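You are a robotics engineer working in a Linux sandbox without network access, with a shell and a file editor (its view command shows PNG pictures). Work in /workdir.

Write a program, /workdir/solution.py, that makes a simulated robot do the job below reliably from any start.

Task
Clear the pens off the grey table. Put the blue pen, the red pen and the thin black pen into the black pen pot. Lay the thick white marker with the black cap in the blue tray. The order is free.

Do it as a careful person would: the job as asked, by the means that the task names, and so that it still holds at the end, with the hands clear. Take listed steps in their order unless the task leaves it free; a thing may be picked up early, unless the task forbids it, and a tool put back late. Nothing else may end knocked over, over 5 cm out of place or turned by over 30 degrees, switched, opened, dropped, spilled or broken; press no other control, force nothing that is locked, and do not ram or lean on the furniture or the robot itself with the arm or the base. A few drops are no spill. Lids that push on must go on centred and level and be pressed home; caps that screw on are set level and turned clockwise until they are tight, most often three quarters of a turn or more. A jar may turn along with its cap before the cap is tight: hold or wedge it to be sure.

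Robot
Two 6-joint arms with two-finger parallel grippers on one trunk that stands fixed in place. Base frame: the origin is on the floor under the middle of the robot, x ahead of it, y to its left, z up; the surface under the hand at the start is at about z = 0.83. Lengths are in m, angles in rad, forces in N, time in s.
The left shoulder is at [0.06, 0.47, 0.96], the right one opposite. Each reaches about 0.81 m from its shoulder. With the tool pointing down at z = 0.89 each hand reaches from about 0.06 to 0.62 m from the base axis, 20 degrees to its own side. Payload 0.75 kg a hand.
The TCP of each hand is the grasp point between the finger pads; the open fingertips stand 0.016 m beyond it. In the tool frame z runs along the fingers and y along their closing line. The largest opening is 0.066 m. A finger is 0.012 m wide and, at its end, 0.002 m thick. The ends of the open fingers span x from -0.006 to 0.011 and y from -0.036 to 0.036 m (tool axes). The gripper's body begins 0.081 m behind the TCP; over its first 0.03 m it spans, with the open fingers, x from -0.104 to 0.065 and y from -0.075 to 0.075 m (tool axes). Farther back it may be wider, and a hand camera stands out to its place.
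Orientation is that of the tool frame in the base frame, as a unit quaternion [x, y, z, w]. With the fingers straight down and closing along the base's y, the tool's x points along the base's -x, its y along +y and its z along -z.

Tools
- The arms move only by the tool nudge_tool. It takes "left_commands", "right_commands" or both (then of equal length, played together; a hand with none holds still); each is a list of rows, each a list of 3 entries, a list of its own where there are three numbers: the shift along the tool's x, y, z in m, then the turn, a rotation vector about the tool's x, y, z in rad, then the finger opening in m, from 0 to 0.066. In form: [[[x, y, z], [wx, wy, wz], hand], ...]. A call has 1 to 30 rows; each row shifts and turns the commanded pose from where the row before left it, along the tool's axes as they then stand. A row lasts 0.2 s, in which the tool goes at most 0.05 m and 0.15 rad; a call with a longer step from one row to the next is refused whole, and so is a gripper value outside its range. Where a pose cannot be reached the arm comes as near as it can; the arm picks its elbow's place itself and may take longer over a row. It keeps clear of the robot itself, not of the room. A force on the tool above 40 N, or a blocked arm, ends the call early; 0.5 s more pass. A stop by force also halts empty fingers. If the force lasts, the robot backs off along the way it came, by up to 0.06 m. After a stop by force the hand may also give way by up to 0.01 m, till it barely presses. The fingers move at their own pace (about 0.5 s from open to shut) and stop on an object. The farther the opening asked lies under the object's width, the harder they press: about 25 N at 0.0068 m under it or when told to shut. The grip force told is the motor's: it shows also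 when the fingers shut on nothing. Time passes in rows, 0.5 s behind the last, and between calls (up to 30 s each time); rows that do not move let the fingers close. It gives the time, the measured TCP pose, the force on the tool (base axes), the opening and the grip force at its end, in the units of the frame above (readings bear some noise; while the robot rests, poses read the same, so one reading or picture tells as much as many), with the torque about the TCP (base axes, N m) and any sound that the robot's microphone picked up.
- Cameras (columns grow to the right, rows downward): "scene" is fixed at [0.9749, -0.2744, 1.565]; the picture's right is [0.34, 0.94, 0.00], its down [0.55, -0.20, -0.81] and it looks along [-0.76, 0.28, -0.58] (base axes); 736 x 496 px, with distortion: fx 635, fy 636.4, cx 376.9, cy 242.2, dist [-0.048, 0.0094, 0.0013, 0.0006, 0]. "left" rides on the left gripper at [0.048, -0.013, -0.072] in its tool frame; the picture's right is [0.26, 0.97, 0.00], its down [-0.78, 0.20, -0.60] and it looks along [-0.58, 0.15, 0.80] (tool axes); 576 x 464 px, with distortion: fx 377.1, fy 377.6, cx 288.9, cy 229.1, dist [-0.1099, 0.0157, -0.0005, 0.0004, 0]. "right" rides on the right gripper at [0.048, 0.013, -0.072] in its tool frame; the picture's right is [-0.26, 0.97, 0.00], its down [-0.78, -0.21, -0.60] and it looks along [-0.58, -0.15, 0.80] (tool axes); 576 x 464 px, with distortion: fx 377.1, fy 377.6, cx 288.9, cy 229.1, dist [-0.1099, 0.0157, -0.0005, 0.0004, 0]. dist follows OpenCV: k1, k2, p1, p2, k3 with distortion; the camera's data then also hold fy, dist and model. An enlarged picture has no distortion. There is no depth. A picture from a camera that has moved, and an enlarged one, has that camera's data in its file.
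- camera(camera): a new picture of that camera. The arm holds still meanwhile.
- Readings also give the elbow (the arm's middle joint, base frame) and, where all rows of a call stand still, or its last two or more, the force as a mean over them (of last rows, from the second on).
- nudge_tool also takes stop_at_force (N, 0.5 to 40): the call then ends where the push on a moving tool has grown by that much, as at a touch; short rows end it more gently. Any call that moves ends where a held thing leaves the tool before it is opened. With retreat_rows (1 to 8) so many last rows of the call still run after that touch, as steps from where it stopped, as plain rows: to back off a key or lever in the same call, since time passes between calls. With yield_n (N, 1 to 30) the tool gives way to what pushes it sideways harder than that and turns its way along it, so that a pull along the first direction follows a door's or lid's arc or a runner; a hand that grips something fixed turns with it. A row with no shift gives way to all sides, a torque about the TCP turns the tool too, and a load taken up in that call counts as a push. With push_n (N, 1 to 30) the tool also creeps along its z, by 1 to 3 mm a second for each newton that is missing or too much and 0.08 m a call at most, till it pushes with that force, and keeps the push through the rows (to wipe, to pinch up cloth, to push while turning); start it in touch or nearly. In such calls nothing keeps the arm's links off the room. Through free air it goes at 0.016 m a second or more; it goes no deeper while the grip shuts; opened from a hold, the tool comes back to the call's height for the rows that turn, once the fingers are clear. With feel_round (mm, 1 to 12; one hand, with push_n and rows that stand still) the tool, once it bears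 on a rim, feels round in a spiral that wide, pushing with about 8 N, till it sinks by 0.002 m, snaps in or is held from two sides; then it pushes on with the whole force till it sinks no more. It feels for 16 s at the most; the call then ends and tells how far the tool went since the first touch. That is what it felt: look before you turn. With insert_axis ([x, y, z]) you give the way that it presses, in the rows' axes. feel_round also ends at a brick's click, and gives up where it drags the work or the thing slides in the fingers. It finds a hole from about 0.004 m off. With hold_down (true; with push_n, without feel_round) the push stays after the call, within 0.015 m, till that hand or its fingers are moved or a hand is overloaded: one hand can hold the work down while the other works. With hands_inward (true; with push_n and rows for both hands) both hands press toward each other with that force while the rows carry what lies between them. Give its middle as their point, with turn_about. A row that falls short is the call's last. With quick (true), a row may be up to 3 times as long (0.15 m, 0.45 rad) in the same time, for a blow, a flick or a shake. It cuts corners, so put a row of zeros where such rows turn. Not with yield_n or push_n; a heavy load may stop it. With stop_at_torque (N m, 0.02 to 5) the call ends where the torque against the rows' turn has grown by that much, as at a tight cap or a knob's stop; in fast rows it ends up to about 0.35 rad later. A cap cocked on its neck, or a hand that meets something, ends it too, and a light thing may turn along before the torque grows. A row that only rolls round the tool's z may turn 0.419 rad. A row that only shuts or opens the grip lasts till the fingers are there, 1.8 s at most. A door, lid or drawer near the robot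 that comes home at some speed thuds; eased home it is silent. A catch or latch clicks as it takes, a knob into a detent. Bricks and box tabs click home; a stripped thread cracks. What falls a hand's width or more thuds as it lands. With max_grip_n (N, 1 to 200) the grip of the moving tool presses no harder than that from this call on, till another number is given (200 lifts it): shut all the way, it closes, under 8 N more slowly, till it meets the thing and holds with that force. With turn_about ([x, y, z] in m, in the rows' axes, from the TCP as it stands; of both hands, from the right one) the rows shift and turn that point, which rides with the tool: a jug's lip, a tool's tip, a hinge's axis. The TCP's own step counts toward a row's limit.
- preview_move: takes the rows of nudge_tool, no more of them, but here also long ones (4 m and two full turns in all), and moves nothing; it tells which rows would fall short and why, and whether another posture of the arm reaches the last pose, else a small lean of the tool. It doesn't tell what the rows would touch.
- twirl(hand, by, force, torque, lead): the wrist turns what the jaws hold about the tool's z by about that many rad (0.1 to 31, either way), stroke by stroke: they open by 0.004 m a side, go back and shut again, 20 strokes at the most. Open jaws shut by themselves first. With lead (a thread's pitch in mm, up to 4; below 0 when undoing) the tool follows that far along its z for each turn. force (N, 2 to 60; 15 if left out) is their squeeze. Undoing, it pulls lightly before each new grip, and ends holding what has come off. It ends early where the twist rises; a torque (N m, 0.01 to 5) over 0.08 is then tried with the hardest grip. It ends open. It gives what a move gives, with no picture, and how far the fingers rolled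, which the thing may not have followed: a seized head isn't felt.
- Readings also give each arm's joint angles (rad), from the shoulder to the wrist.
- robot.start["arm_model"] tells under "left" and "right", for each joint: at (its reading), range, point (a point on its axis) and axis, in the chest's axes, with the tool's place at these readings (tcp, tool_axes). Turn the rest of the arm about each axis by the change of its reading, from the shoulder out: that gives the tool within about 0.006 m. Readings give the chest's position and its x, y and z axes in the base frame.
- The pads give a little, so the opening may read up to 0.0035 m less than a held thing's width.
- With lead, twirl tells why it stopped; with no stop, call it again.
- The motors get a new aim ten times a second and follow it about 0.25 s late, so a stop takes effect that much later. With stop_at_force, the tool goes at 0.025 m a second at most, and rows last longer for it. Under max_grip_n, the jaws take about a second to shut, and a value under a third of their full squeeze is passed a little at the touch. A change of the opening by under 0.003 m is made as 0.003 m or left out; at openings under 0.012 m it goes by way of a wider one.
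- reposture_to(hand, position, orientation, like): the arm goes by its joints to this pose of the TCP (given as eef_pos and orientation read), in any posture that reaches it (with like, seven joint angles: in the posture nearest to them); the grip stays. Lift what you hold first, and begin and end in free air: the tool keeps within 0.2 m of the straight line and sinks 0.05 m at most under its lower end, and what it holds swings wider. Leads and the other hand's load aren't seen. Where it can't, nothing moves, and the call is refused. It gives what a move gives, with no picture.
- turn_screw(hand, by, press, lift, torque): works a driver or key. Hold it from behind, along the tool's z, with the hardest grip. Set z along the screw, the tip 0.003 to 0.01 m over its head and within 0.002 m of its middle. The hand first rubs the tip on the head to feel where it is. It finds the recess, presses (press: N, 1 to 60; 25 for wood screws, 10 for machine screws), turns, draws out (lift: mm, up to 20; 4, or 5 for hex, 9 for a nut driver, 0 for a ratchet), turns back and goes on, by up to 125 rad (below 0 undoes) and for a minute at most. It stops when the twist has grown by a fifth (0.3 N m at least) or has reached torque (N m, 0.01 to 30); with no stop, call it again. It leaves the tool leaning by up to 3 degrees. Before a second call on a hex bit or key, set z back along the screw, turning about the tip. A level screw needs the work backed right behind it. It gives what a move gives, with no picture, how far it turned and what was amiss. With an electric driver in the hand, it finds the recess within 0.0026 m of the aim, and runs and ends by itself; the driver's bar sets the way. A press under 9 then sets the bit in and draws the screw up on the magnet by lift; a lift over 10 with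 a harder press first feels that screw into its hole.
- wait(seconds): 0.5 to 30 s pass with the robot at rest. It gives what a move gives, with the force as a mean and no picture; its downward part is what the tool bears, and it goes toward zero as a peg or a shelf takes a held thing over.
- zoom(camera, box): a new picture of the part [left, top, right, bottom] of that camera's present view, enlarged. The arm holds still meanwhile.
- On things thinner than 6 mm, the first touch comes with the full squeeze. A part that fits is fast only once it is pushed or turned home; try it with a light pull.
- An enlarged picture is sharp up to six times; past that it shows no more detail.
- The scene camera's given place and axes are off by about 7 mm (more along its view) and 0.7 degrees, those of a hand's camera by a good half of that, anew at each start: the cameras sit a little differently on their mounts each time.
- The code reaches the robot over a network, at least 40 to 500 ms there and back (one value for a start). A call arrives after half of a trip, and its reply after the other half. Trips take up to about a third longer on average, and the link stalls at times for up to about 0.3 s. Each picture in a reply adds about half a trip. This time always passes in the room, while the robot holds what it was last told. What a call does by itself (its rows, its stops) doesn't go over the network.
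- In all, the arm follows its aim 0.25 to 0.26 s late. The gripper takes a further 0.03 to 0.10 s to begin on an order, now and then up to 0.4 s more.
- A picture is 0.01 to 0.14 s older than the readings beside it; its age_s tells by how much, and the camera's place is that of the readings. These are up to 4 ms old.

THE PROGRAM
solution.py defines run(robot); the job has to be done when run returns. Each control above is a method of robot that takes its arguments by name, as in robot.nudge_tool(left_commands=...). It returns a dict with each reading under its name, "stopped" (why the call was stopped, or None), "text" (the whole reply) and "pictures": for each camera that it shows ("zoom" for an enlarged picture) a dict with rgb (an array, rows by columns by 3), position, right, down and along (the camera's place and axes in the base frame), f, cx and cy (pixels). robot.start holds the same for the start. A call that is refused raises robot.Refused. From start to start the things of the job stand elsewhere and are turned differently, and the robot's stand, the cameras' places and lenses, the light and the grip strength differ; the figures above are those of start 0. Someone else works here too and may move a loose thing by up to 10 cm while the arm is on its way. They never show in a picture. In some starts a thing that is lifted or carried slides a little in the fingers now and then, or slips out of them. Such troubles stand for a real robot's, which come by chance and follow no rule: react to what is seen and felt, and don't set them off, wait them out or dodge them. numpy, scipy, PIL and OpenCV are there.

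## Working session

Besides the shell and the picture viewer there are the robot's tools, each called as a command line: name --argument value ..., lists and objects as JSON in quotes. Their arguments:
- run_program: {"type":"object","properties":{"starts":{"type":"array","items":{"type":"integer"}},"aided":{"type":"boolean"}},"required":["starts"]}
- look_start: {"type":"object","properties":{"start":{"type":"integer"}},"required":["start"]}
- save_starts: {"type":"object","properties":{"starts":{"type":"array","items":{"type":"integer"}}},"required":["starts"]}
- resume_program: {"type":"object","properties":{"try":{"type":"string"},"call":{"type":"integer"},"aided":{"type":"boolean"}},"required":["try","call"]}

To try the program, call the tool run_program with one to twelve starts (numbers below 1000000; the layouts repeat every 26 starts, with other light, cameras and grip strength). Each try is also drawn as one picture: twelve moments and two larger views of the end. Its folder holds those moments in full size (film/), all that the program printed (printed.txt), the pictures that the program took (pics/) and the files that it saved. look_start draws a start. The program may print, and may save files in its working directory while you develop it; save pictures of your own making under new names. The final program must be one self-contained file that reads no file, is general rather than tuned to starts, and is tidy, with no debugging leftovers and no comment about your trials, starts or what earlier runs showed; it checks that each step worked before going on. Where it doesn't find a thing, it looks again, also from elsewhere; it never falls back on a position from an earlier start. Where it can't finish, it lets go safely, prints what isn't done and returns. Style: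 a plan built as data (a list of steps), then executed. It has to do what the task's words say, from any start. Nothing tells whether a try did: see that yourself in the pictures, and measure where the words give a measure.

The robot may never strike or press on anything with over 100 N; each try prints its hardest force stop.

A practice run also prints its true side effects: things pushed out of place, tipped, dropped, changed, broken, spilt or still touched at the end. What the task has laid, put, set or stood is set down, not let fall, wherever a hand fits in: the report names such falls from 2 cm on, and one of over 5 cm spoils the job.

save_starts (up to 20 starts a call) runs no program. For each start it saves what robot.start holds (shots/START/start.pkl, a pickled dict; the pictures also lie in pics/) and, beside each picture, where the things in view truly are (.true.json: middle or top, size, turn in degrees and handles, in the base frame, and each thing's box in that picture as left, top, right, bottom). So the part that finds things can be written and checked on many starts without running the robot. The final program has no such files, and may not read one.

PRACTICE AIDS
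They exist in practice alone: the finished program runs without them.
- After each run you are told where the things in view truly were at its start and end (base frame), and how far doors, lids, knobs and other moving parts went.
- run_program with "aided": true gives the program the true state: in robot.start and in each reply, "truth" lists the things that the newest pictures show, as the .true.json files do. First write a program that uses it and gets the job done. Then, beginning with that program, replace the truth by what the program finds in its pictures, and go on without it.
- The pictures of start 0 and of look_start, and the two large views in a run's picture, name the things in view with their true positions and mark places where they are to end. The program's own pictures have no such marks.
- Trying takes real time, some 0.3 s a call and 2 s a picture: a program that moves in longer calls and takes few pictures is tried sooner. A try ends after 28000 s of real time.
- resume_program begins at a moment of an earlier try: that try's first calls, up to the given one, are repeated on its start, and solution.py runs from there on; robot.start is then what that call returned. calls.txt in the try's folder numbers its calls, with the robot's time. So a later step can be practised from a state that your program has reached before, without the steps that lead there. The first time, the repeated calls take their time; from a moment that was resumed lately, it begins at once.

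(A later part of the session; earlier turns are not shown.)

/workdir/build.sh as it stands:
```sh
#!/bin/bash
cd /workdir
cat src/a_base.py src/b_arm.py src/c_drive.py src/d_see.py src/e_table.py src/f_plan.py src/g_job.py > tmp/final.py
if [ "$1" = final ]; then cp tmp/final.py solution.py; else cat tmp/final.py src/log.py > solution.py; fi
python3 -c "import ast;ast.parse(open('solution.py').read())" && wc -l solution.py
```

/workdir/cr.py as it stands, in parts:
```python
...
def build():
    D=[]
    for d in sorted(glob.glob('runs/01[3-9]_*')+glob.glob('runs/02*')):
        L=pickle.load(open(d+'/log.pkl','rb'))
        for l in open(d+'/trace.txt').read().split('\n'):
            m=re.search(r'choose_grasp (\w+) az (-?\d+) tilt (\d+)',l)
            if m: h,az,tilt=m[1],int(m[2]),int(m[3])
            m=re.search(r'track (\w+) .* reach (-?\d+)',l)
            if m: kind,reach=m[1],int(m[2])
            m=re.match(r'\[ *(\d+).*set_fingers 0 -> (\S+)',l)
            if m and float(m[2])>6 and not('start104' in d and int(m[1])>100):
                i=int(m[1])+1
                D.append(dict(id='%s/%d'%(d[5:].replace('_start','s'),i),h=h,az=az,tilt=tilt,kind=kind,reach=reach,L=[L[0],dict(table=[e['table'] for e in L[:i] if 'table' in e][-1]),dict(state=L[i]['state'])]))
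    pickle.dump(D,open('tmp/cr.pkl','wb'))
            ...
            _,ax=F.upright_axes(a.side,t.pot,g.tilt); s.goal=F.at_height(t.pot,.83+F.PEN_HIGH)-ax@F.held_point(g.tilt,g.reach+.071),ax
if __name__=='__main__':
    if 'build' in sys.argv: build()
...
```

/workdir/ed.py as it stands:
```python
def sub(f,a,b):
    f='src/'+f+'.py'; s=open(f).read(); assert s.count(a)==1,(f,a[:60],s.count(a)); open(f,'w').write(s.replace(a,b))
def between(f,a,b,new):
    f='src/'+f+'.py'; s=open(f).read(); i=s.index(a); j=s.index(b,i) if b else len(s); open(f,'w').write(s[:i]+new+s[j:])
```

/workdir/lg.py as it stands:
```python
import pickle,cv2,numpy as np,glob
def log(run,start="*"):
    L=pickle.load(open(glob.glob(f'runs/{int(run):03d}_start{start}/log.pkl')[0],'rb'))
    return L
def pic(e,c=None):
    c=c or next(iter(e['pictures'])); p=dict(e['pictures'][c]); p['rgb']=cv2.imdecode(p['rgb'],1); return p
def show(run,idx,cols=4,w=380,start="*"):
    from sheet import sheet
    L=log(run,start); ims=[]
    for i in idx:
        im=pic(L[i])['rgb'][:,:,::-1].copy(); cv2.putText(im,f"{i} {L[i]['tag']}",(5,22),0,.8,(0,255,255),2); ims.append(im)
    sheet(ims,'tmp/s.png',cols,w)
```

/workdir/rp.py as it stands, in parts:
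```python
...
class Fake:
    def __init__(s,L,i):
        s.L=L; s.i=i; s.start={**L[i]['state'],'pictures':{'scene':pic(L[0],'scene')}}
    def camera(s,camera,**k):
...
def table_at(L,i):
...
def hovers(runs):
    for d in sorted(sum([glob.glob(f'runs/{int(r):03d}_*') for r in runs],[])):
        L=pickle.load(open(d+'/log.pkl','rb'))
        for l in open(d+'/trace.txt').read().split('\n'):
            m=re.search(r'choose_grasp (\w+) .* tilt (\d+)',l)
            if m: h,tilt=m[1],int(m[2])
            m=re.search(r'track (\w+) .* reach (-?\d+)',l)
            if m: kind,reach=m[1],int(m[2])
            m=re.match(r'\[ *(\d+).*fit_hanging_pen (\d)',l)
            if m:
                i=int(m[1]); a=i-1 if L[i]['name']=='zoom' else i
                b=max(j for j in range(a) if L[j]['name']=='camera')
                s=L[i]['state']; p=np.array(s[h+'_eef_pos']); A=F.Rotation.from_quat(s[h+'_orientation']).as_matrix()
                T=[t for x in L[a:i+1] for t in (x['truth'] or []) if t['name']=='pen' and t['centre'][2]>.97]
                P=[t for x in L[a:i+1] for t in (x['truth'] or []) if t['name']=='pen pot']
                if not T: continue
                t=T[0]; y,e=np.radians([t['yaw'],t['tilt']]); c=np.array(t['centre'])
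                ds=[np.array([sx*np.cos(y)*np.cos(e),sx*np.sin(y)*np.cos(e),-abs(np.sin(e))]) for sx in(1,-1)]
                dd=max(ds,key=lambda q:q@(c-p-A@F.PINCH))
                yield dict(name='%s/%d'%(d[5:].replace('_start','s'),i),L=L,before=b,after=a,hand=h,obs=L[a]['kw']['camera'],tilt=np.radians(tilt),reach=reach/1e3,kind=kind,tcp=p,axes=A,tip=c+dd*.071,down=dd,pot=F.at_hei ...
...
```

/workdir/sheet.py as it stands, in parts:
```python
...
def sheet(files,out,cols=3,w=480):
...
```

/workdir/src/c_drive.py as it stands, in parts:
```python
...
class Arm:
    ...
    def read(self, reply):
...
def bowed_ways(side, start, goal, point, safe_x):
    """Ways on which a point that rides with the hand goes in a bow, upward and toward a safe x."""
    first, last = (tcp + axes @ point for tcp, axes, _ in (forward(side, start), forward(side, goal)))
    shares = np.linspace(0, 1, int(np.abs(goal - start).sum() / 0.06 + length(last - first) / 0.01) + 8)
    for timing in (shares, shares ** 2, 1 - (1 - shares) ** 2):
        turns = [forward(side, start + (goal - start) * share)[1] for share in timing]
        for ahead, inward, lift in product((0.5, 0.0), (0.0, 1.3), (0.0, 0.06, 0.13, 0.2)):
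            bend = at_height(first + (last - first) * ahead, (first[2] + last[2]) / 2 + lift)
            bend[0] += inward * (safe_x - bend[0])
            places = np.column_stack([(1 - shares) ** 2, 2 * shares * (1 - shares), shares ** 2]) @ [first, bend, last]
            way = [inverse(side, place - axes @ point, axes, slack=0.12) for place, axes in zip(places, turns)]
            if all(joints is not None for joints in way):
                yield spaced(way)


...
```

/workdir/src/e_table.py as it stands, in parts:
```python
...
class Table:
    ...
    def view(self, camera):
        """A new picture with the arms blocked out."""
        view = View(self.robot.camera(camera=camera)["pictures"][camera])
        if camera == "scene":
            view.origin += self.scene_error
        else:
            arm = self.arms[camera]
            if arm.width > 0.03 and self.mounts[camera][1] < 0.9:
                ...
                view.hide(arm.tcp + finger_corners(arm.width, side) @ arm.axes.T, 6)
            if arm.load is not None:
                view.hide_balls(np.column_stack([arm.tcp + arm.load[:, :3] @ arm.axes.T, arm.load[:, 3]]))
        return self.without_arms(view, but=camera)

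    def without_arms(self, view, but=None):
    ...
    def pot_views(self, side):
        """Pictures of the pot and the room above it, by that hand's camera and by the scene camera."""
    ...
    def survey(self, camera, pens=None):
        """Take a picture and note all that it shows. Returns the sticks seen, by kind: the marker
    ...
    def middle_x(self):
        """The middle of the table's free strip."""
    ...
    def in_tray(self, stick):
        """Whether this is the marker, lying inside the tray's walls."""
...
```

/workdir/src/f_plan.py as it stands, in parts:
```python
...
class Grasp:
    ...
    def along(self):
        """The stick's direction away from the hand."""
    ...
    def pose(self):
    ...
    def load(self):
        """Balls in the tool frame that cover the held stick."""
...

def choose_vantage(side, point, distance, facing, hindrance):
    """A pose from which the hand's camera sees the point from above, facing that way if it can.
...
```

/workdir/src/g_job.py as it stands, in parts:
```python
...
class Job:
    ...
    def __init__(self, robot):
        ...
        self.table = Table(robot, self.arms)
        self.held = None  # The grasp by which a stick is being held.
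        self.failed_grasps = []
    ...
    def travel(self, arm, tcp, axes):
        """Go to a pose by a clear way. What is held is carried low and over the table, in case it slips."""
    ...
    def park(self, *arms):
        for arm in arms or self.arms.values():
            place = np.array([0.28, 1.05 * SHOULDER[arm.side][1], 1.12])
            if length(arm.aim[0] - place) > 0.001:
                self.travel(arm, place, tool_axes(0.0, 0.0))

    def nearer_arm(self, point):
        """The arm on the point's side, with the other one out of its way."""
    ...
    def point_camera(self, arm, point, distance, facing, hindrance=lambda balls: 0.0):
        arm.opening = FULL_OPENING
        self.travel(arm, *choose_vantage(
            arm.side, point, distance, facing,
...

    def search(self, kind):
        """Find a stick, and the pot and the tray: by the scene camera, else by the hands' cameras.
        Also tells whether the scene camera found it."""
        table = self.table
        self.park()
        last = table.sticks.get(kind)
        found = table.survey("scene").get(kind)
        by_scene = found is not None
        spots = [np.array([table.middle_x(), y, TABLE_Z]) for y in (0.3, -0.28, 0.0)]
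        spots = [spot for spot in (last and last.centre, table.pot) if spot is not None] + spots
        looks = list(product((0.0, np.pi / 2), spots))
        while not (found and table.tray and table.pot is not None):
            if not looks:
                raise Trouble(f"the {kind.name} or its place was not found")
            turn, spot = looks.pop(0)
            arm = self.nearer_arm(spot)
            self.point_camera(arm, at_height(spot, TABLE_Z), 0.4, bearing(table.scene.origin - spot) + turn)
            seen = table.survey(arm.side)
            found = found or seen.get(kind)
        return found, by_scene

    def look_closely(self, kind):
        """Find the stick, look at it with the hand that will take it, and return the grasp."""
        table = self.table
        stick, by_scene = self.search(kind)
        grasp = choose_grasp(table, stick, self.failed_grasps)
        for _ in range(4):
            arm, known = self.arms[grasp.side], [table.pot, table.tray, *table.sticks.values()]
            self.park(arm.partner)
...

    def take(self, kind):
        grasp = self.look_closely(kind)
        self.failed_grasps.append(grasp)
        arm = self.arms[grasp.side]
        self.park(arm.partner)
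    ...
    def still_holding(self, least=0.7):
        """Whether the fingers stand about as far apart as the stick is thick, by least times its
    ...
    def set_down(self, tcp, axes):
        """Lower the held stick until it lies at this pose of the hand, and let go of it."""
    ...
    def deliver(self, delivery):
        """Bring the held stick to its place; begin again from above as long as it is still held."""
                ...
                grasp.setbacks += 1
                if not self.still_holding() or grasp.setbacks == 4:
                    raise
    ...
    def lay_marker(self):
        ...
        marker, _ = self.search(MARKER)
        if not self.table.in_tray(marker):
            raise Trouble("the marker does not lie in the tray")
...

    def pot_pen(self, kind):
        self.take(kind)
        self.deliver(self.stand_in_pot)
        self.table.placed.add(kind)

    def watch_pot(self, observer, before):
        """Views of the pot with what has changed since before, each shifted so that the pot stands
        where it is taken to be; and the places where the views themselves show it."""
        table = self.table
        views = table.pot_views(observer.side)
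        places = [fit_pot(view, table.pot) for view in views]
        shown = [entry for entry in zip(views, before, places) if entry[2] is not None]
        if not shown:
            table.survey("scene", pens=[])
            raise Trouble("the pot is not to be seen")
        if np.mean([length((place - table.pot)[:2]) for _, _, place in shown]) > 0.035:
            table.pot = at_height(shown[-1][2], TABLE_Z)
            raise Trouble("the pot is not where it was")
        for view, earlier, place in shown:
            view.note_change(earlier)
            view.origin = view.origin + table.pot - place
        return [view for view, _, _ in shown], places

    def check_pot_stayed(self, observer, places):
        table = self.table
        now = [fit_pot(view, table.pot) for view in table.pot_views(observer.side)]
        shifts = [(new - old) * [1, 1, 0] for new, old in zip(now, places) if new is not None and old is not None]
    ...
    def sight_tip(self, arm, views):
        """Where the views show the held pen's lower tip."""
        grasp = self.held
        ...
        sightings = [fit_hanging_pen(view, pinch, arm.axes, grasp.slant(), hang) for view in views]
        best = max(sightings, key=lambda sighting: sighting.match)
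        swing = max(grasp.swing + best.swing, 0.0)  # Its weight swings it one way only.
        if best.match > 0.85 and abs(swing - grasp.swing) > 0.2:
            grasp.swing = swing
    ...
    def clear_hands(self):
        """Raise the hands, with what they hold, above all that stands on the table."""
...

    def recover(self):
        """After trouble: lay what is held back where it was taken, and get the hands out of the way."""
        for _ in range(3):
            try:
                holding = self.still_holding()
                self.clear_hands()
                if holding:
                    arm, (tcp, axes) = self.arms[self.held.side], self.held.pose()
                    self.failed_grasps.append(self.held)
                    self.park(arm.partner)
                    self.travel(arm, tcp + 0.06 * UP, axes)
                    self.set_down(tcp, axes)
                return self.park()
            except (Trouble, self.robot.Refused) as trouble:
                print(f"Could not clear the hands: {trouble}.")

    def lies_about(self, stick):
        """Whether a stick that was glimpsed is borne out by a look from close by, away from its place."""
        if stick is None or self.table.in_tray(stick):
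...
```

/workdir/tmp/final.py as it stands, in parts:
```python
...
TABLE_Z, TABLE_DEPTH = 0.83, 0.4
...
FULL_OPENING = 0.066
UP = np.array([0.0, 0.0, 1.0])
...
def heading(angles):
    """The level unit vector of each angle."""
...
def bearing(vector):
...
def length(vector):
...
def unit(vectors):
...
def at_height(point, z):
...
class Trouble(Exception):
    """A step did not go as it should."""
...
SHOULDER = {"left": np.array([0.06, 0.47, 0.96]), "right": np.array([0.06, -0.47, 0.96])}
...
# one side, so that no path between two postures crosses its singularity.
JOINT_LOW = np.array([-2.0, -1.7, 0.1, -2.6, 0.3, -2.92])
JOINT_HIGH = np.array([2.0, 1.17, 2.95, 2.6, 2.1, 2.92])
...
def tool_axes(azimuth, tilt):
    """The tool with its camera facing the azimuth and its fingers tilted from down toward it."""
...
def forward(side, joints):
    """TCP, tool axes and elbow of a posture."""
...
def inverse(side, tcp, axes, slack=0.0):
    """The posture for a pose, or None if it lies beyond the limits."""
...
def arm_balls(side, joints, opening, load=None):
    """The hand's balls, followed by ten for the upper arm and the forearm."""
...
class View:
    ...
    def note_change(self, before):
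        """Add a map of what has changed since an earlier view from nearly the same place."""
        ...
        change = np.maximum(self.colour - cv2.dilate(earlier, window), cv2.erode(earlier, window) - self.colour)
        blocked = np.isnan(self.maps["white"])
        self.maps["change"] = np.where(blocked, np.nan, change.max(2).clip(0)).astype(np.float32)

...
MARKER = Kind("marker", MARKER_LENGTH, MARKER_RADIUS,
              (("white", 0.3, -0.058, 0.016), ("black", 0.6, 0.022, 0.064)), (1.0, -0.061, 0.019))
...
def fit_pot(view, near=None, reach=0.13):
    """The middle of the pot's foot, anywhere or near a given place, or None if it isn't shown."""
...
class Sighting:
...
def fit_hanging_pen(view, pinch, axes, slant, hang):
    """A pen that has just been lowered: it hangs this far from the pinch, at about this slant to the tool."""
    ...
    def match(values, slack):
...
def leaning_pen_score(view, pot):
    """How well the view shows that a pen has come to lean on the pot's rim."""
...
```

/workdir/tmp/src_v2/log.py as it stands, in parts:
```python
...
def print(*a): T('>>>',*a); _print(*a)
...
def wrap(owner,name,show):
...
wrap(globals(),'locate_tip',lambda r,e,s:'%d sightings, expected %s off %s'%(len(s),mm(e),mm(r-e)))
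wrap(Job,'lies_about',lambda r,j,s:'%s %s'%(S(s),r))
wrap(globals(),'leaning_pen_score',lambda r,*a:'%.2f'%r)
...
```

View /workdir/tmp/s.png

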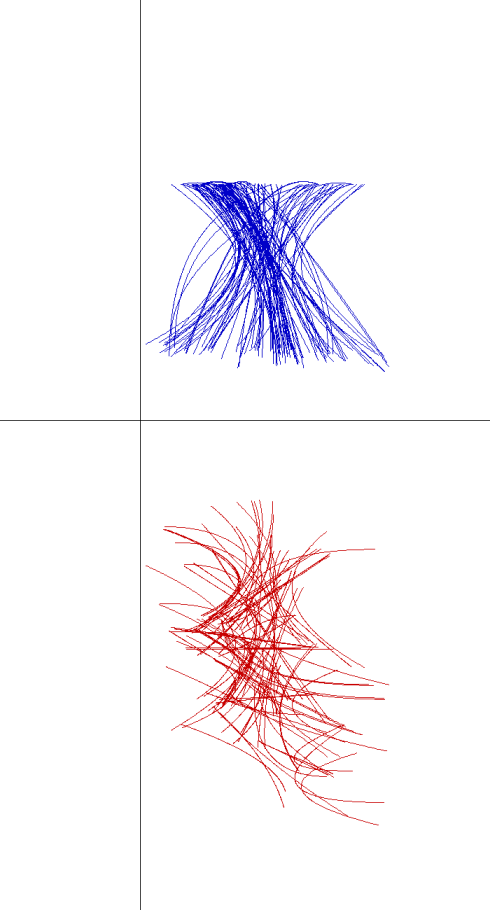

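```bash
cd /workdir; python3 - <<'E'
from ed import *
sub('b_arm','JOINT_LOW = np.array([-2.0, -1.7, 0.1,','JOINT_LOW = np.array([-2.0, -1.7, 0.55,')
sub('c_drive','''            way = [inverse(side, place - axes @ point, axes, slack=0.12) for place, axes in zip(places, turns)]
            if all(joints is not None for joints in way):''','''            way = [inverse(side, place - axes @ point, axes, slack=0.25) for place, axes in zip(places, turns)]
            if all(joints is not None and (low < joints).all() and (joints < high).all() for joints in way):''')
sub('c_drive','''    shares = np.linspace(0, 1, int(''','''    low, high = np.min([JOINT_LOW, start, goal], 0) - 0.03, np.max([JOINT_HIGH, start, goal], 0) + 0.03
    shares = np.linspace(0, 1, int(''')
E
./build.sh; python3 cr.py
cat > hs.py <<'E'
"""hover sightings from the logs, re-fitted and compared with the truth"""
from rp import *
def build():
    D=[]
    for d in sorted(glob.glob('runs/01[3-9]_*')+glob.glob('runs/02*')):
        L=pickle.load(open(d+'/log.pkl','rb')); seen=set()
        for l in open(d+'/trace.txt').read().split('\n'):
            m=re.search(r'choose_grasp (\w+) .* tilt (\d+)',l)
            if m: h,tilt=m[1],int(m[2])
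            m=re.search(r'track (\w+) .* reach (-?\d+)',l)
            if m: kind,reach=m[1],int(m[2])
            m=re.match(r'\[ *(\d+).*fit_hanging_pen',l)
            if m and m[1] not in seen:
                seen.add(m[1]); i=int(m[1]); a=i-1 if L[i]['name']=='zoom' else i
                b=max(j for j in range(a) if L[j]['name']=='camera')
                s=L[i]['state']; p=np.array(s[h+'_eef_pos']); A=F.Rotation.from_quat(s[h+'_orientation']).as_matrix()
                T=[t for x in L[a:i+1] for t in (x['truth'] or []) if t['name']=='pen' and t['centre'][2]>.97]
                P=[t for x in L[a:i+1] for t in (x['truth'] or []) if t['name']=='pen pot']
                if not T: continue
                t=T[0]; y,e=np.radians([t['yaw'],t['tilt']]); c=np.array(t['centre'])
                ds=[np.array([sx*np.cos(y)*np.cos(e),sx*np.sin(y)*np.cos(e),-abs(np.sin(e))]) for sx in(1,-1)]
                dd=max(ds,key=lambda q:q@(c-p-A@F.PINCH)); tb=dict(table=[e['table'] for e in L[:i] if 'table' in e][-1])
                D.append(dict(id='%s/%d'%(d[5:].replace('_start','s'),i),B=[L[0],tb]+L[b:b+2],A=[L[0],tb]+L[a:a+2],hand=h,obs=L[a]['kw']['camera'],tilt=np.radians(tilt),reach=reach/1e3,kind=kind,tcp=p,axes=A,tip=c+dd*.071,down=dd,pot=F.at_height(P[0]['centre'],.83)))
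    for x in D: x['B'][0]=x['A'][0]={'pictures':{'scene':x['A'][0]['pictures']['scene']}}
    pickle.dump(D,open('tmp/hs.pkl','wb'))
def views(x):
    b=table_at(x['B'],2); t=table_at(x['A'],2); out=[]
    for k,(v,e) in enumerate(zip(t.pot_views(x['obs']),b.pot_views(x['obs']))):
        p=F.fit_pot(v,t.pot)
        if p is not None: v.note_change(e); v.origin=v.origin+t.pot-p; out.append((k,v))
    return t,out
if __name__=='__main__':
    if 'build' in sys.argv: build()
    R=[]
    for x in pickle.load(open('tmp/hs.pkl','rb')):
        t,V=views(x); q=x['axes'].T@x['down']; true=np.arctan2(q[2],-q[0])-x['tilt']; row=[]
        for k,v in V:
            s=F.fit_hanging_pen(v,x['tcp']+x['axes']@F.PINCH,x['axes'],x['tilt'],x['reach']+.071)
            e=s.tip-t.pot-(x['tip']-x['pot']); ray=F.unit(s.tip-s.eye); e-=ray*(e@ray)
            row.append((k,s.match,np.degrees(s.swing),F.length(e)*1000))
        R.append((x['id'],x['kind'],np.degrees(true),row))
        if abs(true)>.2 or len(row)<2 or any(m<.85 or abs(sw-np.degrees(true))>12 or e>15 for k,m,sw,e in row): print(x['id'],x['kind'],'true %.0f'%np.degrees(true),*['| %s m %.2f sw %.0f e %.0f'%('HS'[r[0]],*r[1:]) for r in row])
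    print(len(R)); pickle.dump(R,open('tmp/hs_out.pkl','wb'))
E
time python3 hs.py build
```

```text
1581 solution.py
pens 104 P(off) 0.016 outward excursions [-0.066 -0.023  0.     0.   ] length 0.31 top [0.28 0.28 0.28] turn [1.7 3.9 5.2] pot gap min 0.024
marker 38 P(off) 0.007 outward excursions [0. 0. 0. 0.] length 0.27 top [0.16 0.16 0.23] turn [1.  2.1 3.9] pot gap min 0.004
time 0.7527555479130275 1.954711675643921
013s10/41 red true -1 | H m 0.98 sw -2 e 5 | S m 1.05 sw -12 e 25
013s22/135 blac true -1 | H m 0.88 sw -4 e 4 | S m 0.77 sw 0 e 7
013s24/215 blue true 2 | H m 0.97 sw 2 e 8 | S m 1.11 sw -11 e 17
013s25/187 blac true 0 | S m 1.02 sw -1 e 3
014s31/235 blac true -5 | H m 1.03 sw 3 e 16 | S m 0.86 sw 0 e 8
014s33/82 blue true 1 | H m 0.98 sw -3 e 7 | S m 0.97 sw -7 e 27
014s33/146 red true 1 | H m 1.02 sw 2 e 20 | S m 1.07 sw -11 e 26
014s34/82 blue true 16 | H m 0.96 sw -4 e 18 | S m 0.98 sw -10 e 41
014s34/201 blac true -5 | H m 1.02 sw -2 e 7 | S m 0.57 sw -3 e 7
014s35/127 blac true 1 | H m 1.02 sw -2 e 11 | S m 0.64 sw -3 e 2
014s35/185 red true -1 | H m 1.01 sw 1 e 12 | S m 0.61 sw -6 e 25
014s36/76 red true 38 | H m 1.05 sw 41 e 46 | S m 0.99 sw 49 e 13
014s36/85 red true 42 | H m 1.01 sw 45 e 3 | S m 0.99 sw 45 e 8
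014s36/164 blac true 2 | H m 1.03 sw 6 e 8 | S m 0.75 sw -1 e 5
014s37/72 blac true 1 | H m 1.00 sw -0 e 3 | S m 0.74 sw 1 e 2
018s1023/71 red true -3 | H m 1.00 sw 0 e 15 | S m 0.81 sw -5 e 21
018s1023/182 blac true 1 | H m 1.00 sw -0 e 11 | S m 0.85 sw -6 e 31
018s1034/94 red true 1 | H m 0.76 sw 1 e 6 | S m 0.76 sw 1 e 2
018s26/38 blue true 39 | H m 0.95 sw 91 e 78 | S m 1.02 sw 91 e 43
018s26/47 blue true 96 | H m 1.01 sw 91 e 5 | S m 0.96 sw 93 e 1
018s26/57 blue true 98 | H m 1.05 sw 91 e 20 | S m 0.94 sw 102 e 6
019s104/71 blue true 30 | H m 0.82 sw 40 e 19
019s104/81 blue true 30 | H m 0.87 sw 33 e 17
019s104/90 blue true 39 | H m 0.97 sw 42 e 14 | S m 0.42 sw 1 e 42
019s104/99 blue true 67 | H m 0.99 sw 30 e 15 | S m 1.00 sw 4 e 15
019s105/188 red true 4 | H m 1.08 sw -11 e 26 | S m 1.03 sw 3 e 1
019s108/225 blac true -2 | H m 0.81 sw -2 e 1 | S m 1.02 sw -2 e 0
019s109/139 blue true -1 | H m 1.00 sw 4 e 16 | S m 1.08 sw -22 e 50
019s111/74 blue true 2 | H m 1.01 sw 3 e 17 | S m 0.96 sw -1 e 5
019s111/128 blac true 2 | H m 0.98 sw 1 e 18 | S m 0.97 sw 0 e 4
019s111/183 red true 1 | H m 0.98 sw -1 e 19 | S m 0.95 sw -1 e 2
019s112/81 blue true 17 | H m 0.97 sw 2 e 16 | S m 0.65 sw -3 e 44
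019s112/205 blac true -2 | H m 1.03 sw -1 e 3 | S m 0.66 sw -9 e 43
019s114/143 blac true 1 | H m 0.97 sw -1 e 10 | S m 0.72 sw 2 e 5
108
real	1m47.867s
user	1m47.298s
sys	0m3.367s
```

```bash
cd /workdir; python3 - <<'E'
from ed import *
sub('d_see','''        blocked = np.isnan(self.maps["white"])
''','''        blocked = np.isnan(self.maps["white"] + before.maps["white"])
''')
between('g_job','    def search(self, kind):','    def look_closely','''    def search(self, kind):
        """Find a stick, and the pot and the tray: by the scene camera, else by the hands' cameras.
        Returns the stick or None, and whether the scene camera found it."""
        table = self.table
        self.park()
        last = table.sticks.get(kind)
        found = table.survey("scene").get(kind)
        by_scene = found is not None
        spots = [np.array([table.middle_x(), y, TABLE_Z]) for y in (0.3, -0.28, 0.0)]
        spots = [spot for spot in (last and last.centre, table.pot) if spot is not None] + spots
        looks = list(product((0.0, np.pi / 2), spots))
        while looks and not (found and table.tray and table.pot is not None):
            turn, spot = looks.pop(0)
            arm = self.nearer_arm(spot)
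            self.point_camera(arm, at_height(spot, TABLE_Z), 0.4, bearing(table.scene.origin - spot) + turn)
            seen = table.survey(arm.side)
            found = found or seen.get(kind)
        return found, by_scene

''')
sub('g_job','''        stick, by_scene = self.search(kind)
        grasp = choose''','''        stick, by_scene = self.search(kind)
        if stick is None or (table.tray if kind == MARKER else table.pot) is None:
            raise Trouble(f"the {kind.name} or its place was not found")
        grasp = choose''')
sub('g_job','''        if not self.table.in_tray(marker):''','''        if marker is None or not self.table.in_tray(marker):''')
sub('g_job','''        arm.opening = FULL_OPENING
        self.travel(arm, *choose''','''        if arm.load is not None:
            raise Trouble(f"the {arm.side} hand is not free")
        arm.opening = FULL_OPENING
        self.travel(arm, *choose''')
sub('g_job','''    def take(self, kind):
''','''    def take(self, kind):
        if self.held:
            raise Trouble(f"the {self.held.stick.kind.name} is still in the hand")
''')
sub('g_job','grasp.setbacks == 4','grasp.setbacks == 6')
between('g_job','    def pot_pen(self, kind):','    def watch_pot','''    def pot_pen(self, kind):
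        self.park()
        before = self.table.view("scene")
        self.take(kind)
        try:
            self.deliver(self.stand_in_pot)
        except Trouble:
            left_the_hand = self.held is None
            self.recover()
            self.table.pot = None  # It has to be seen anew.
            if not (left_the_hand and self.landed_in_pot(kind, before)):
                raise
        self.table.placed.add(kind)

    def landed_in_pot(self, kind, before):
        """Whether something new leans in the pot since an earlier view, and the pen is nowhere else."""
        table = self.table
        now = table.view("scene")
        now.note_change(before)
        table.pot = fit_pot(now)
        if table.pot is None or leaning_pen_score(now, table.pot) < 0.5:
            return False
        table.pot_filled = True
        return self.search(kind)[0] is None

''')
sub('g_job','''        best = max(sightings, key=lambda sighting: sighting.match)
        swing = max(grasp.swing + best.swing, 0.0)  # Its weight swings it one way only.
        if best.match > 0.85 and abs''','''        best = next((sighting for sighting in sightings if sighting.match > 0.75), None)
        swing = max(grasp.swing + (best.swing if best else 0.0), 0.0)  # Its weight swings it one way only.
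        if abs''')
sub('g_job','''        """Where the views show the held pen's lower tip."""''','''        """Where the views show the held pen's lower tip. The first clear view tells whether it has swung."""''')
between('g_job','    def recover(self):','    def lies_about','''    def recover(self):
        """After trouble: lay what is held back where it was taken, and get the hands out of the way.
        It comes down backward from high up, so that a stick that hangs is drawn level by the table."""
        for height in (0.14, 0.1, 0.06):
            try:
                holding = self.still_holding()
                self.clear_hands()
                if holding:
                    arm, (tcp, axes) = self.arms[self.held.side], self.held.pose()
                    self.failed_grasps.append(self.held)
                    self.park(arm.partner)
                    self.travel(arm, tcp + height * (UP + 0.25 * self.held.along()), axes)
                    self.set_down(tcp, axes)
                return self.park()
            except (Trouble, self.robot.Refused) as trouble:
                print(f"Could not clear the hands: {trouble}.")

''')
E
grep -n "table.tray\|table.pot" src/f_plan.py; ./build.sh; time python3 hs.py | awk '{print substr($0,1,110)}'
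```

```text
95:        delivery, _ = (level_axes(side, table.tray, tilt * DEGREE) if stick.kind == MARKER
96:                       else upright_axes(side, table.pot, tilt * DEGREE))
1606 solution.py
013s10/41 red true -1 | H m 0.98 sw -2 e 5 | S m 1.05 sw -12 e 25
013s22/135 blac true -1 | H m 0.88 sw -4 e 4 | S m 0.77 sw 0 e 7
013s24/215 blue true 2 | H m 0.97 sw 2 e 8 | S m 1.11 sw -11 e 17
013s25/187 blac true 0 | S m 1.02 sw -1 e 3
014s31/235 blac true -5 | H m 1.03 sw 3 e 16 | S m 0.86 sw 0 e 8
014s33/82 blue true 1 | H m 0.98 sw -3 e 7 | S m 0.97 sw -7 e 27
014s33/146 red true 1 | H m 1.02 sw 2 e 20 | S m 1.07 sw -11 e 26
014s34/82 blue true 16 | H m 0.96 sw -4 e 18 | S m 0.98 sw -10 e 41
014s34/201 blac true -5 | H m 1.02 sw -2 e 7 | S m 0.57 sw -3 e 7
014s35/127 blac true 1 | H m 1.02 sw -2 e 11 | S m 0.64 sw -3 e 2
014s35/185 red true -1 | H m 1.01 sw 1 e 12 | S m 0.61 sw -6 e 25
014s36/76 red true 38 | H m 1.05 sw 41 e 46 | S m 0.99 sw 49 e 13
014s36/85 red true 42 | H m 1.01 sw 45 e 3 | S m 0.99 sw 45 e 8
014s36/164 blac true 2 | H m 1.03 sw 6 e 8 | S m 0.75 sw -1 e 5
014s37/72 blac true 1 | H m 1.00 sw -0 e 3 | S m 0.74 sw 1 e 2
018s1023/71 red true -3 | H m 1.00 sw 0 e 15 | S m 0.81 sw -5 e 21
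018s1023/182 blac true 1 | H m 1.00 sw -0 e 11 | S m 0.85 sw -6 e 31
018s1034/94 red true 1 | H m 0.76 sw 1 e 6 | S m 0.76 sw 1 e 2
018s26/38 blue true 39 | H m 0.95 sw 91 e 78 | S m 1.02 sw 91 e 43
018s26/47 blue true 96 | H m 1.01 sw 91 e 5 | S m 0.96 sw 93 e 1
018s26/57 blue true 98 | H m 1.05 sw 91 e 20 | S m 0.94 sw 102 e 6
019s104/71 blue true 30 | H m 0.82 sw 40 e 19
019s104/81 blue true 30 | H m 0.87 sw 33 e 17
019s104/90 blue true 39 | H m 0.97 sw 42 e 14 | S m 0.42 sw 1 e 42
019s104/99 blue true 67 | H m 0.99 sw 30 e 15 | S m 1.00 sw 4 e 15
019s105/188 red true 4 | H m 1.08 sw -11 e 26 | S m 1.03 sw 3 e 1
019s108/225 blac true -2 | H m 0.81 sw -2 e 1 | S m 1.02 sw -2 e 0
019s109/139 blue true -1 | H m 1.00 sw 4 e 16 | S m 1.08 sw -22 e 50
019s111/74 blue true 2 | H m 1.01 sw 3 e 17 | S m 0.96 sw -1 e 5
019s111/128 blac true 2 | H m 0.98 sw 1 e 18 | S m 0.97 sw 0 e 4
019s111/183 red true 1 | H m 0.98 sw -1 e 19 | S m 0.95 sw -1 e 2
019s112/81 blue true 17 | H m 0.97 sw 2 e 16 | S m 0.65 sw -3 e 44
019s112/205 blac true -2 | H m 1.03 sw -1 e 3 | S m 0.66 sw -9 e 43
019s114/143 blac true 1 | H m 0.97 sw -1 e 10 | S m 0.72 sw 2 e 5
108
real	1m30.887s
user	1m31.081s
sys	0m2.574s
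```

```bash
cd /workdir; python3 - <<'E'
from ed import *
sub('g_job','''        if stick is None or (table.tray if kind == MARKER else table.pot) is None:''','''        if stick is None or table.pot is None or kind == MARKER and table.tray is None:''')
E
./build.sh; cat > t1.py <<'E'
from rp import *
pos=[];neg=[]
for d in sorted(glob.glob('runs/01[3489]_*'))[::2]:
    if 'start104' in d: continue
    L=pickle.load(open(d+'/log.pkl','rb')); prev=None
    for i,e in enumerate(L):
        if e['kw'].get('camera')=='scene' and e['name']=='camera' and e['tag'].endswith('survey') and any('table' in x for x in L[:i]) and abs(e['state']['left_eef_pos'][1])>.47 and abs(e['state']['right_eef_pos'][1])>.47:
            if prev and i-prev[0]<3: continue
            n=sum(t['name']=='pen' and t['centre'][2]>.88 for t in e['truth']); v=table_at(L,i).view('scene')
            if prev:
                v.note_change(prev[2]); p=F.fit_pot(v); s=-1 if p is None else F.leaning_pen_score(v,p)
                (pos if n>prev[1] else neg).append(round(float(s),2))
            prev=(i,n,v)
print(sorted(pos)); print(sorted(neg))
E
python3 t1.py
```

```text
1606 solution.py
[-1.0, -1.0, -1.0, 0.34, 0.35, 0.42, 0.56, 0.59, 0.6, 0.73, 0.76, 0.79, 0.81, 0.81, 0.87, 0.89, 0.89, 0.95, 0.96, 0.97, 0.97, 0.98, 0.98, 0.99, 0.99, 0.99, 0.99, 0.99, 0.99, 0.99, 1.0, 1.0, 1.0, 1.0, 1.0, 1.0, 1.0, 1.0, 1.0, 1.0, 1.0, 1.0, 1.0, 1.0, 1.0, 1.0, 1.0, 1.0, 1.0, 1.0]
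[-1.0, -1.0, -1.0, -1.0, 0.02, 0.02, 0.03, 0.04, 0.05, 0.05, 0.06, 0.06, 0.08, 0.08, 0.09, 0.1, 0.1, 0.11, 0.11, 0.11, 0.11, 0.11, 0.11, 0.13, 0.15, 0.15, 0.16, 0.18, 0.19, 0.19, 0.19, 0.2, 0.21, 0.21, 0.21, 0.22, 0.23, 0.24, 0.25, 0.26, 0.26, 0.3, 0.3, 0.33, 0.38]
```

```bash
cd /workdir; cat > t1.py <<'E'
from rp import *
from sheet import sheet
ims=[]
for d in sorted(glob.glob('runs/01[3489]_*')):
    if 'start104' in d: continue
    L=pickle.load(open(d+'/log.pkl','rb')); out=[]; last=-9
    for i,e in enumerate(L):
        if e['kw'].get('camera')=='scene' and e['name']=='camera' and e['tag'].endswith('survey') and any('table' in x for x in L[:i]) and i-last>30:
            last=i; v=table_at(L,i).view('scene'); P=[t for t in e['truth'] if t['name']=='pen pot']
            if F.fit_pot(v) is None:
                out.append(i)
                if len(out)==1:
                    im=np.nan_to_num(np.exp(v.colour)-10); im=(255*(im.clip(0,255)/255)**.6).astype(np.uint8)[:,:,::-1].copy(); im[np.isnan(v.maps['black']),0]=200; cv2.putText(im,d[5:]+' %d'%i,(5,40),0,.8,(0,255,255),2); ims.append(im)
    if out: print(d,out)
sheet(ims,'tmp/s.png',3,620)
E
python3 t1.py
```

```text
runs/014_start32 [52, 204, 284]
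runs/018_start1034 [55, 127, 181, 229, 288]
```

View /workdir/tmp/s.png

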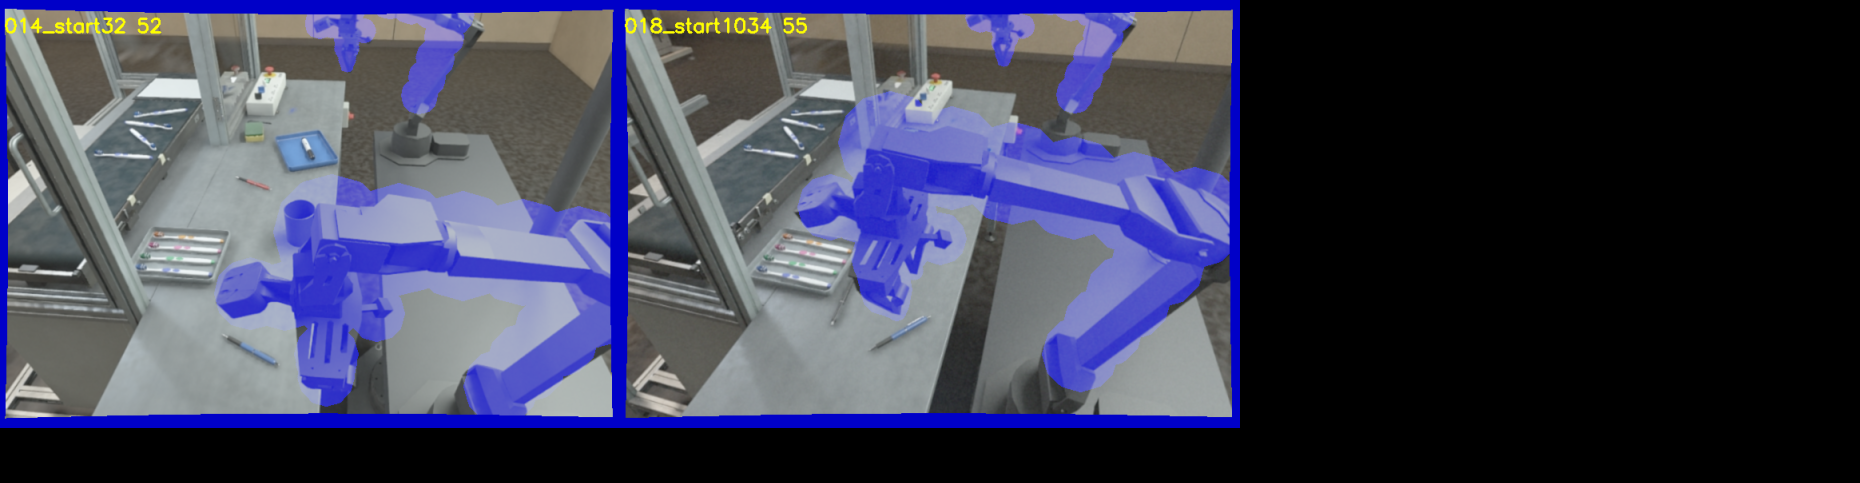

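```bash
cd /workdir; cat > t1.py <<'E'
from rp import *
cells=np.array([[x,y,.84] for x in np.arange(.25,.56,.03) for y in np.arange(-.45,.46,.03)])
def hidden(side,eye,turn,r=.22,z=1.12):
    a=turn*np.sign(F.SHOULDER[side][1]); tcp=F.at_height(F.SHOULDER[side]+r*F.heading(a),z); ax=F.tool_axes(a,0.)
    B=F.arm_balls(side,F.inverse(side,tcp,ax),.066); rays=F.unit(cells-eye); o=B[:,:3]-eye
    d=np.linalg.norm(np.cross(o[:,None],rays[None]),axis=2)
    return (d<B[:,3:]+.01).any(0).mean()
rows=[]
for f in sorted(glob.glob('shots/*/start.pkl')):
    p=pickle.load(open(f,'rb'))['pictures']['scene']; eye=np.array(p['position'])
    rows.append((f.split('/')[1],eye,[[hidden(s,eye,t) for t in(.1,.6,1.1,1.5)] for s in('left','right')]))
print(len(rows))
for n,e,h in rows:
    if max(h[0][0],h[1][0])>.03: print(n,e.round(2),np.round(h,2).tolist())
E=np.array([r[1] for r in rows]); print(E.min(0),E.max(0))
print(F.inverse('left',np.array([.28,.49,1.12]),F.tool_axes(0.,0.)).round(2),F.forward('left',F.inverse('left',np.array([.28,.49,1.12]),F.tool_axes(0.,0.)))[2])
E
python3 t1.py
```

```text
100
1003 [-0.06  0.6   1.82] [[0.2, 0.09, 0.02, 0.02], [0.0, 0.0, 0.0, 0.0]]
1022 [0.24 0.74 1.53] [[0.77, 0.25, 0.0, 0.0], [0.0, 0.0, 0.0, 0.0]]
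1024 [ 0.52 -0.67  1.79] [[0.0, 0.0, 0.0, 0.0], [0.04, 0.0, 0.0, 0.0]]
1034 [0.15 0.82 1.5 ] [[0.74, 0.97, 0.23, 0.0], [0.0, 0.0, 0.0, 0.0]]
1044 [0.16 0.63 1.81] [[0.21, 0.02, 0.0, 0.0], [0.0, 0.0, 0.0, 0.0]]
1046 [0.45 0.62 1.71] [[0.06, 0.0, 0.0, 0.0], [0.0, 0.0, 0.0, 0.0]]
1050 [0.31 0.71 1.54] [[0.35, 0.03, 0.0, 0.0], [0.0, 0.0, 0.0, 0.0]]
1051 [ 0.48 -0.69  1.69] [[0.0, 0.0, 0.0, 0.0], [0.05, 0.0, 0.0, 0.0]]
15 [-0.14 -0.46  1.85] [[0.0, 0.0, 0.0, 0.0], [0.08, 0.02, 0.01, 0.04]]
17 [-0.55 -0.7   1.86] [[0.0, 0.0, 0.0, 0.0], [0.22, 0.26, 0.29, 0.3]]
19 [ 0.34 -1.05  1.94] [[0.0, 0.0, 0.0, 0.0], [0.17, 0.07, 0.0, 0.0]]
2 [-0.38  0.47  1.5 ] [[0.13, 0.19, 0.2, 0.2], [0.0, 0.0, 0.0, 0.0]]
22 [0.05 0.54 1.85] [[0.14, 0.01, 0.0, 0.0], [0.0, 0.0, 0.0, 0.0]]
28 [-0.38  0.46  1.52] [[0.12, 0.17, 0.19, 0.18], [0.0, 0.0, 0.0, 0.0]]
32 [0.27 0.74 1.54] [[0.59, 0.15, 0.0, 0.0], [0.0, 0.0, 0.0, 0.0]]
[-0.552  -1.048   1.4869] [1.4519 0.8958 2.0551]
[ 0.09 -0.44  1.8   0.    1.78  0.09] [-0.01215665  0.4634403   1.25723793]
```

```bash
cd /workdir; python3 - <<'E'
from ed import *
sub('f_plan','''def choose_vantage(''','''def choose_parking(side, eye):
    """A resting pose, turned outward as far as the scene camera at the eye needs to see the table."""
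    rays = unit(np.array(list(product(np.linspace(0.25, 0.55, 11), np.linspace(-0.45, 0.45, 31), [TABLE_Z]))) - eye)
    options = []
    for turn in np.array([0.1, 0.6, 1.1, 1.5]) * np.sign(SHOULDER[side][1]):
        pose = at_height(SHOULDER[side] + 0.22 * heading(turn), 1.12), tool_axes(turn, 0.0)
        balls = arm_balls(side, inverse(side, *pose), FULL_OPENING)
        aside = np.linalg.norm(np.cross((balls[:, :3] - eye)[:, None], rays), axis=2)
        options.append(((aside < balls[:, 3:] + 0.01).any(0).mean() + 0.08 * abs(turn), pose))
    return min(options, key=lambda option: option[0])[1]


def choose_vantage(''')
sub('g_job','''            place = np.array([0.28, 1.05 * SHOULDER[arm.side][1], 1.12])
            if length(arm.aim[0] - place) > 0.001:
                self.travel(arm, place, tool_axes(0.0, 0.0))''','''            place, axes = self.parking[arm.side]
            if length(arm.aim[0] - place) > 0.001:
                self.travel(arm, place, axes)''')
sub('g_job','''        self.held = None  # The grasp''','''        self.parking = {side: choose_parking(side, self.table.scene.origin) for side in SHOULDER}
        self.held = None  # The grasp''')
sub('log','''wrap(Job,'lies_about',''','''wrap(Job,'landed_in_pot',lambda r,*a:'%s'%r)
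wrap(Job,'lies_about',''')
E
./build.sh
```

```text
1620 solution.py
```

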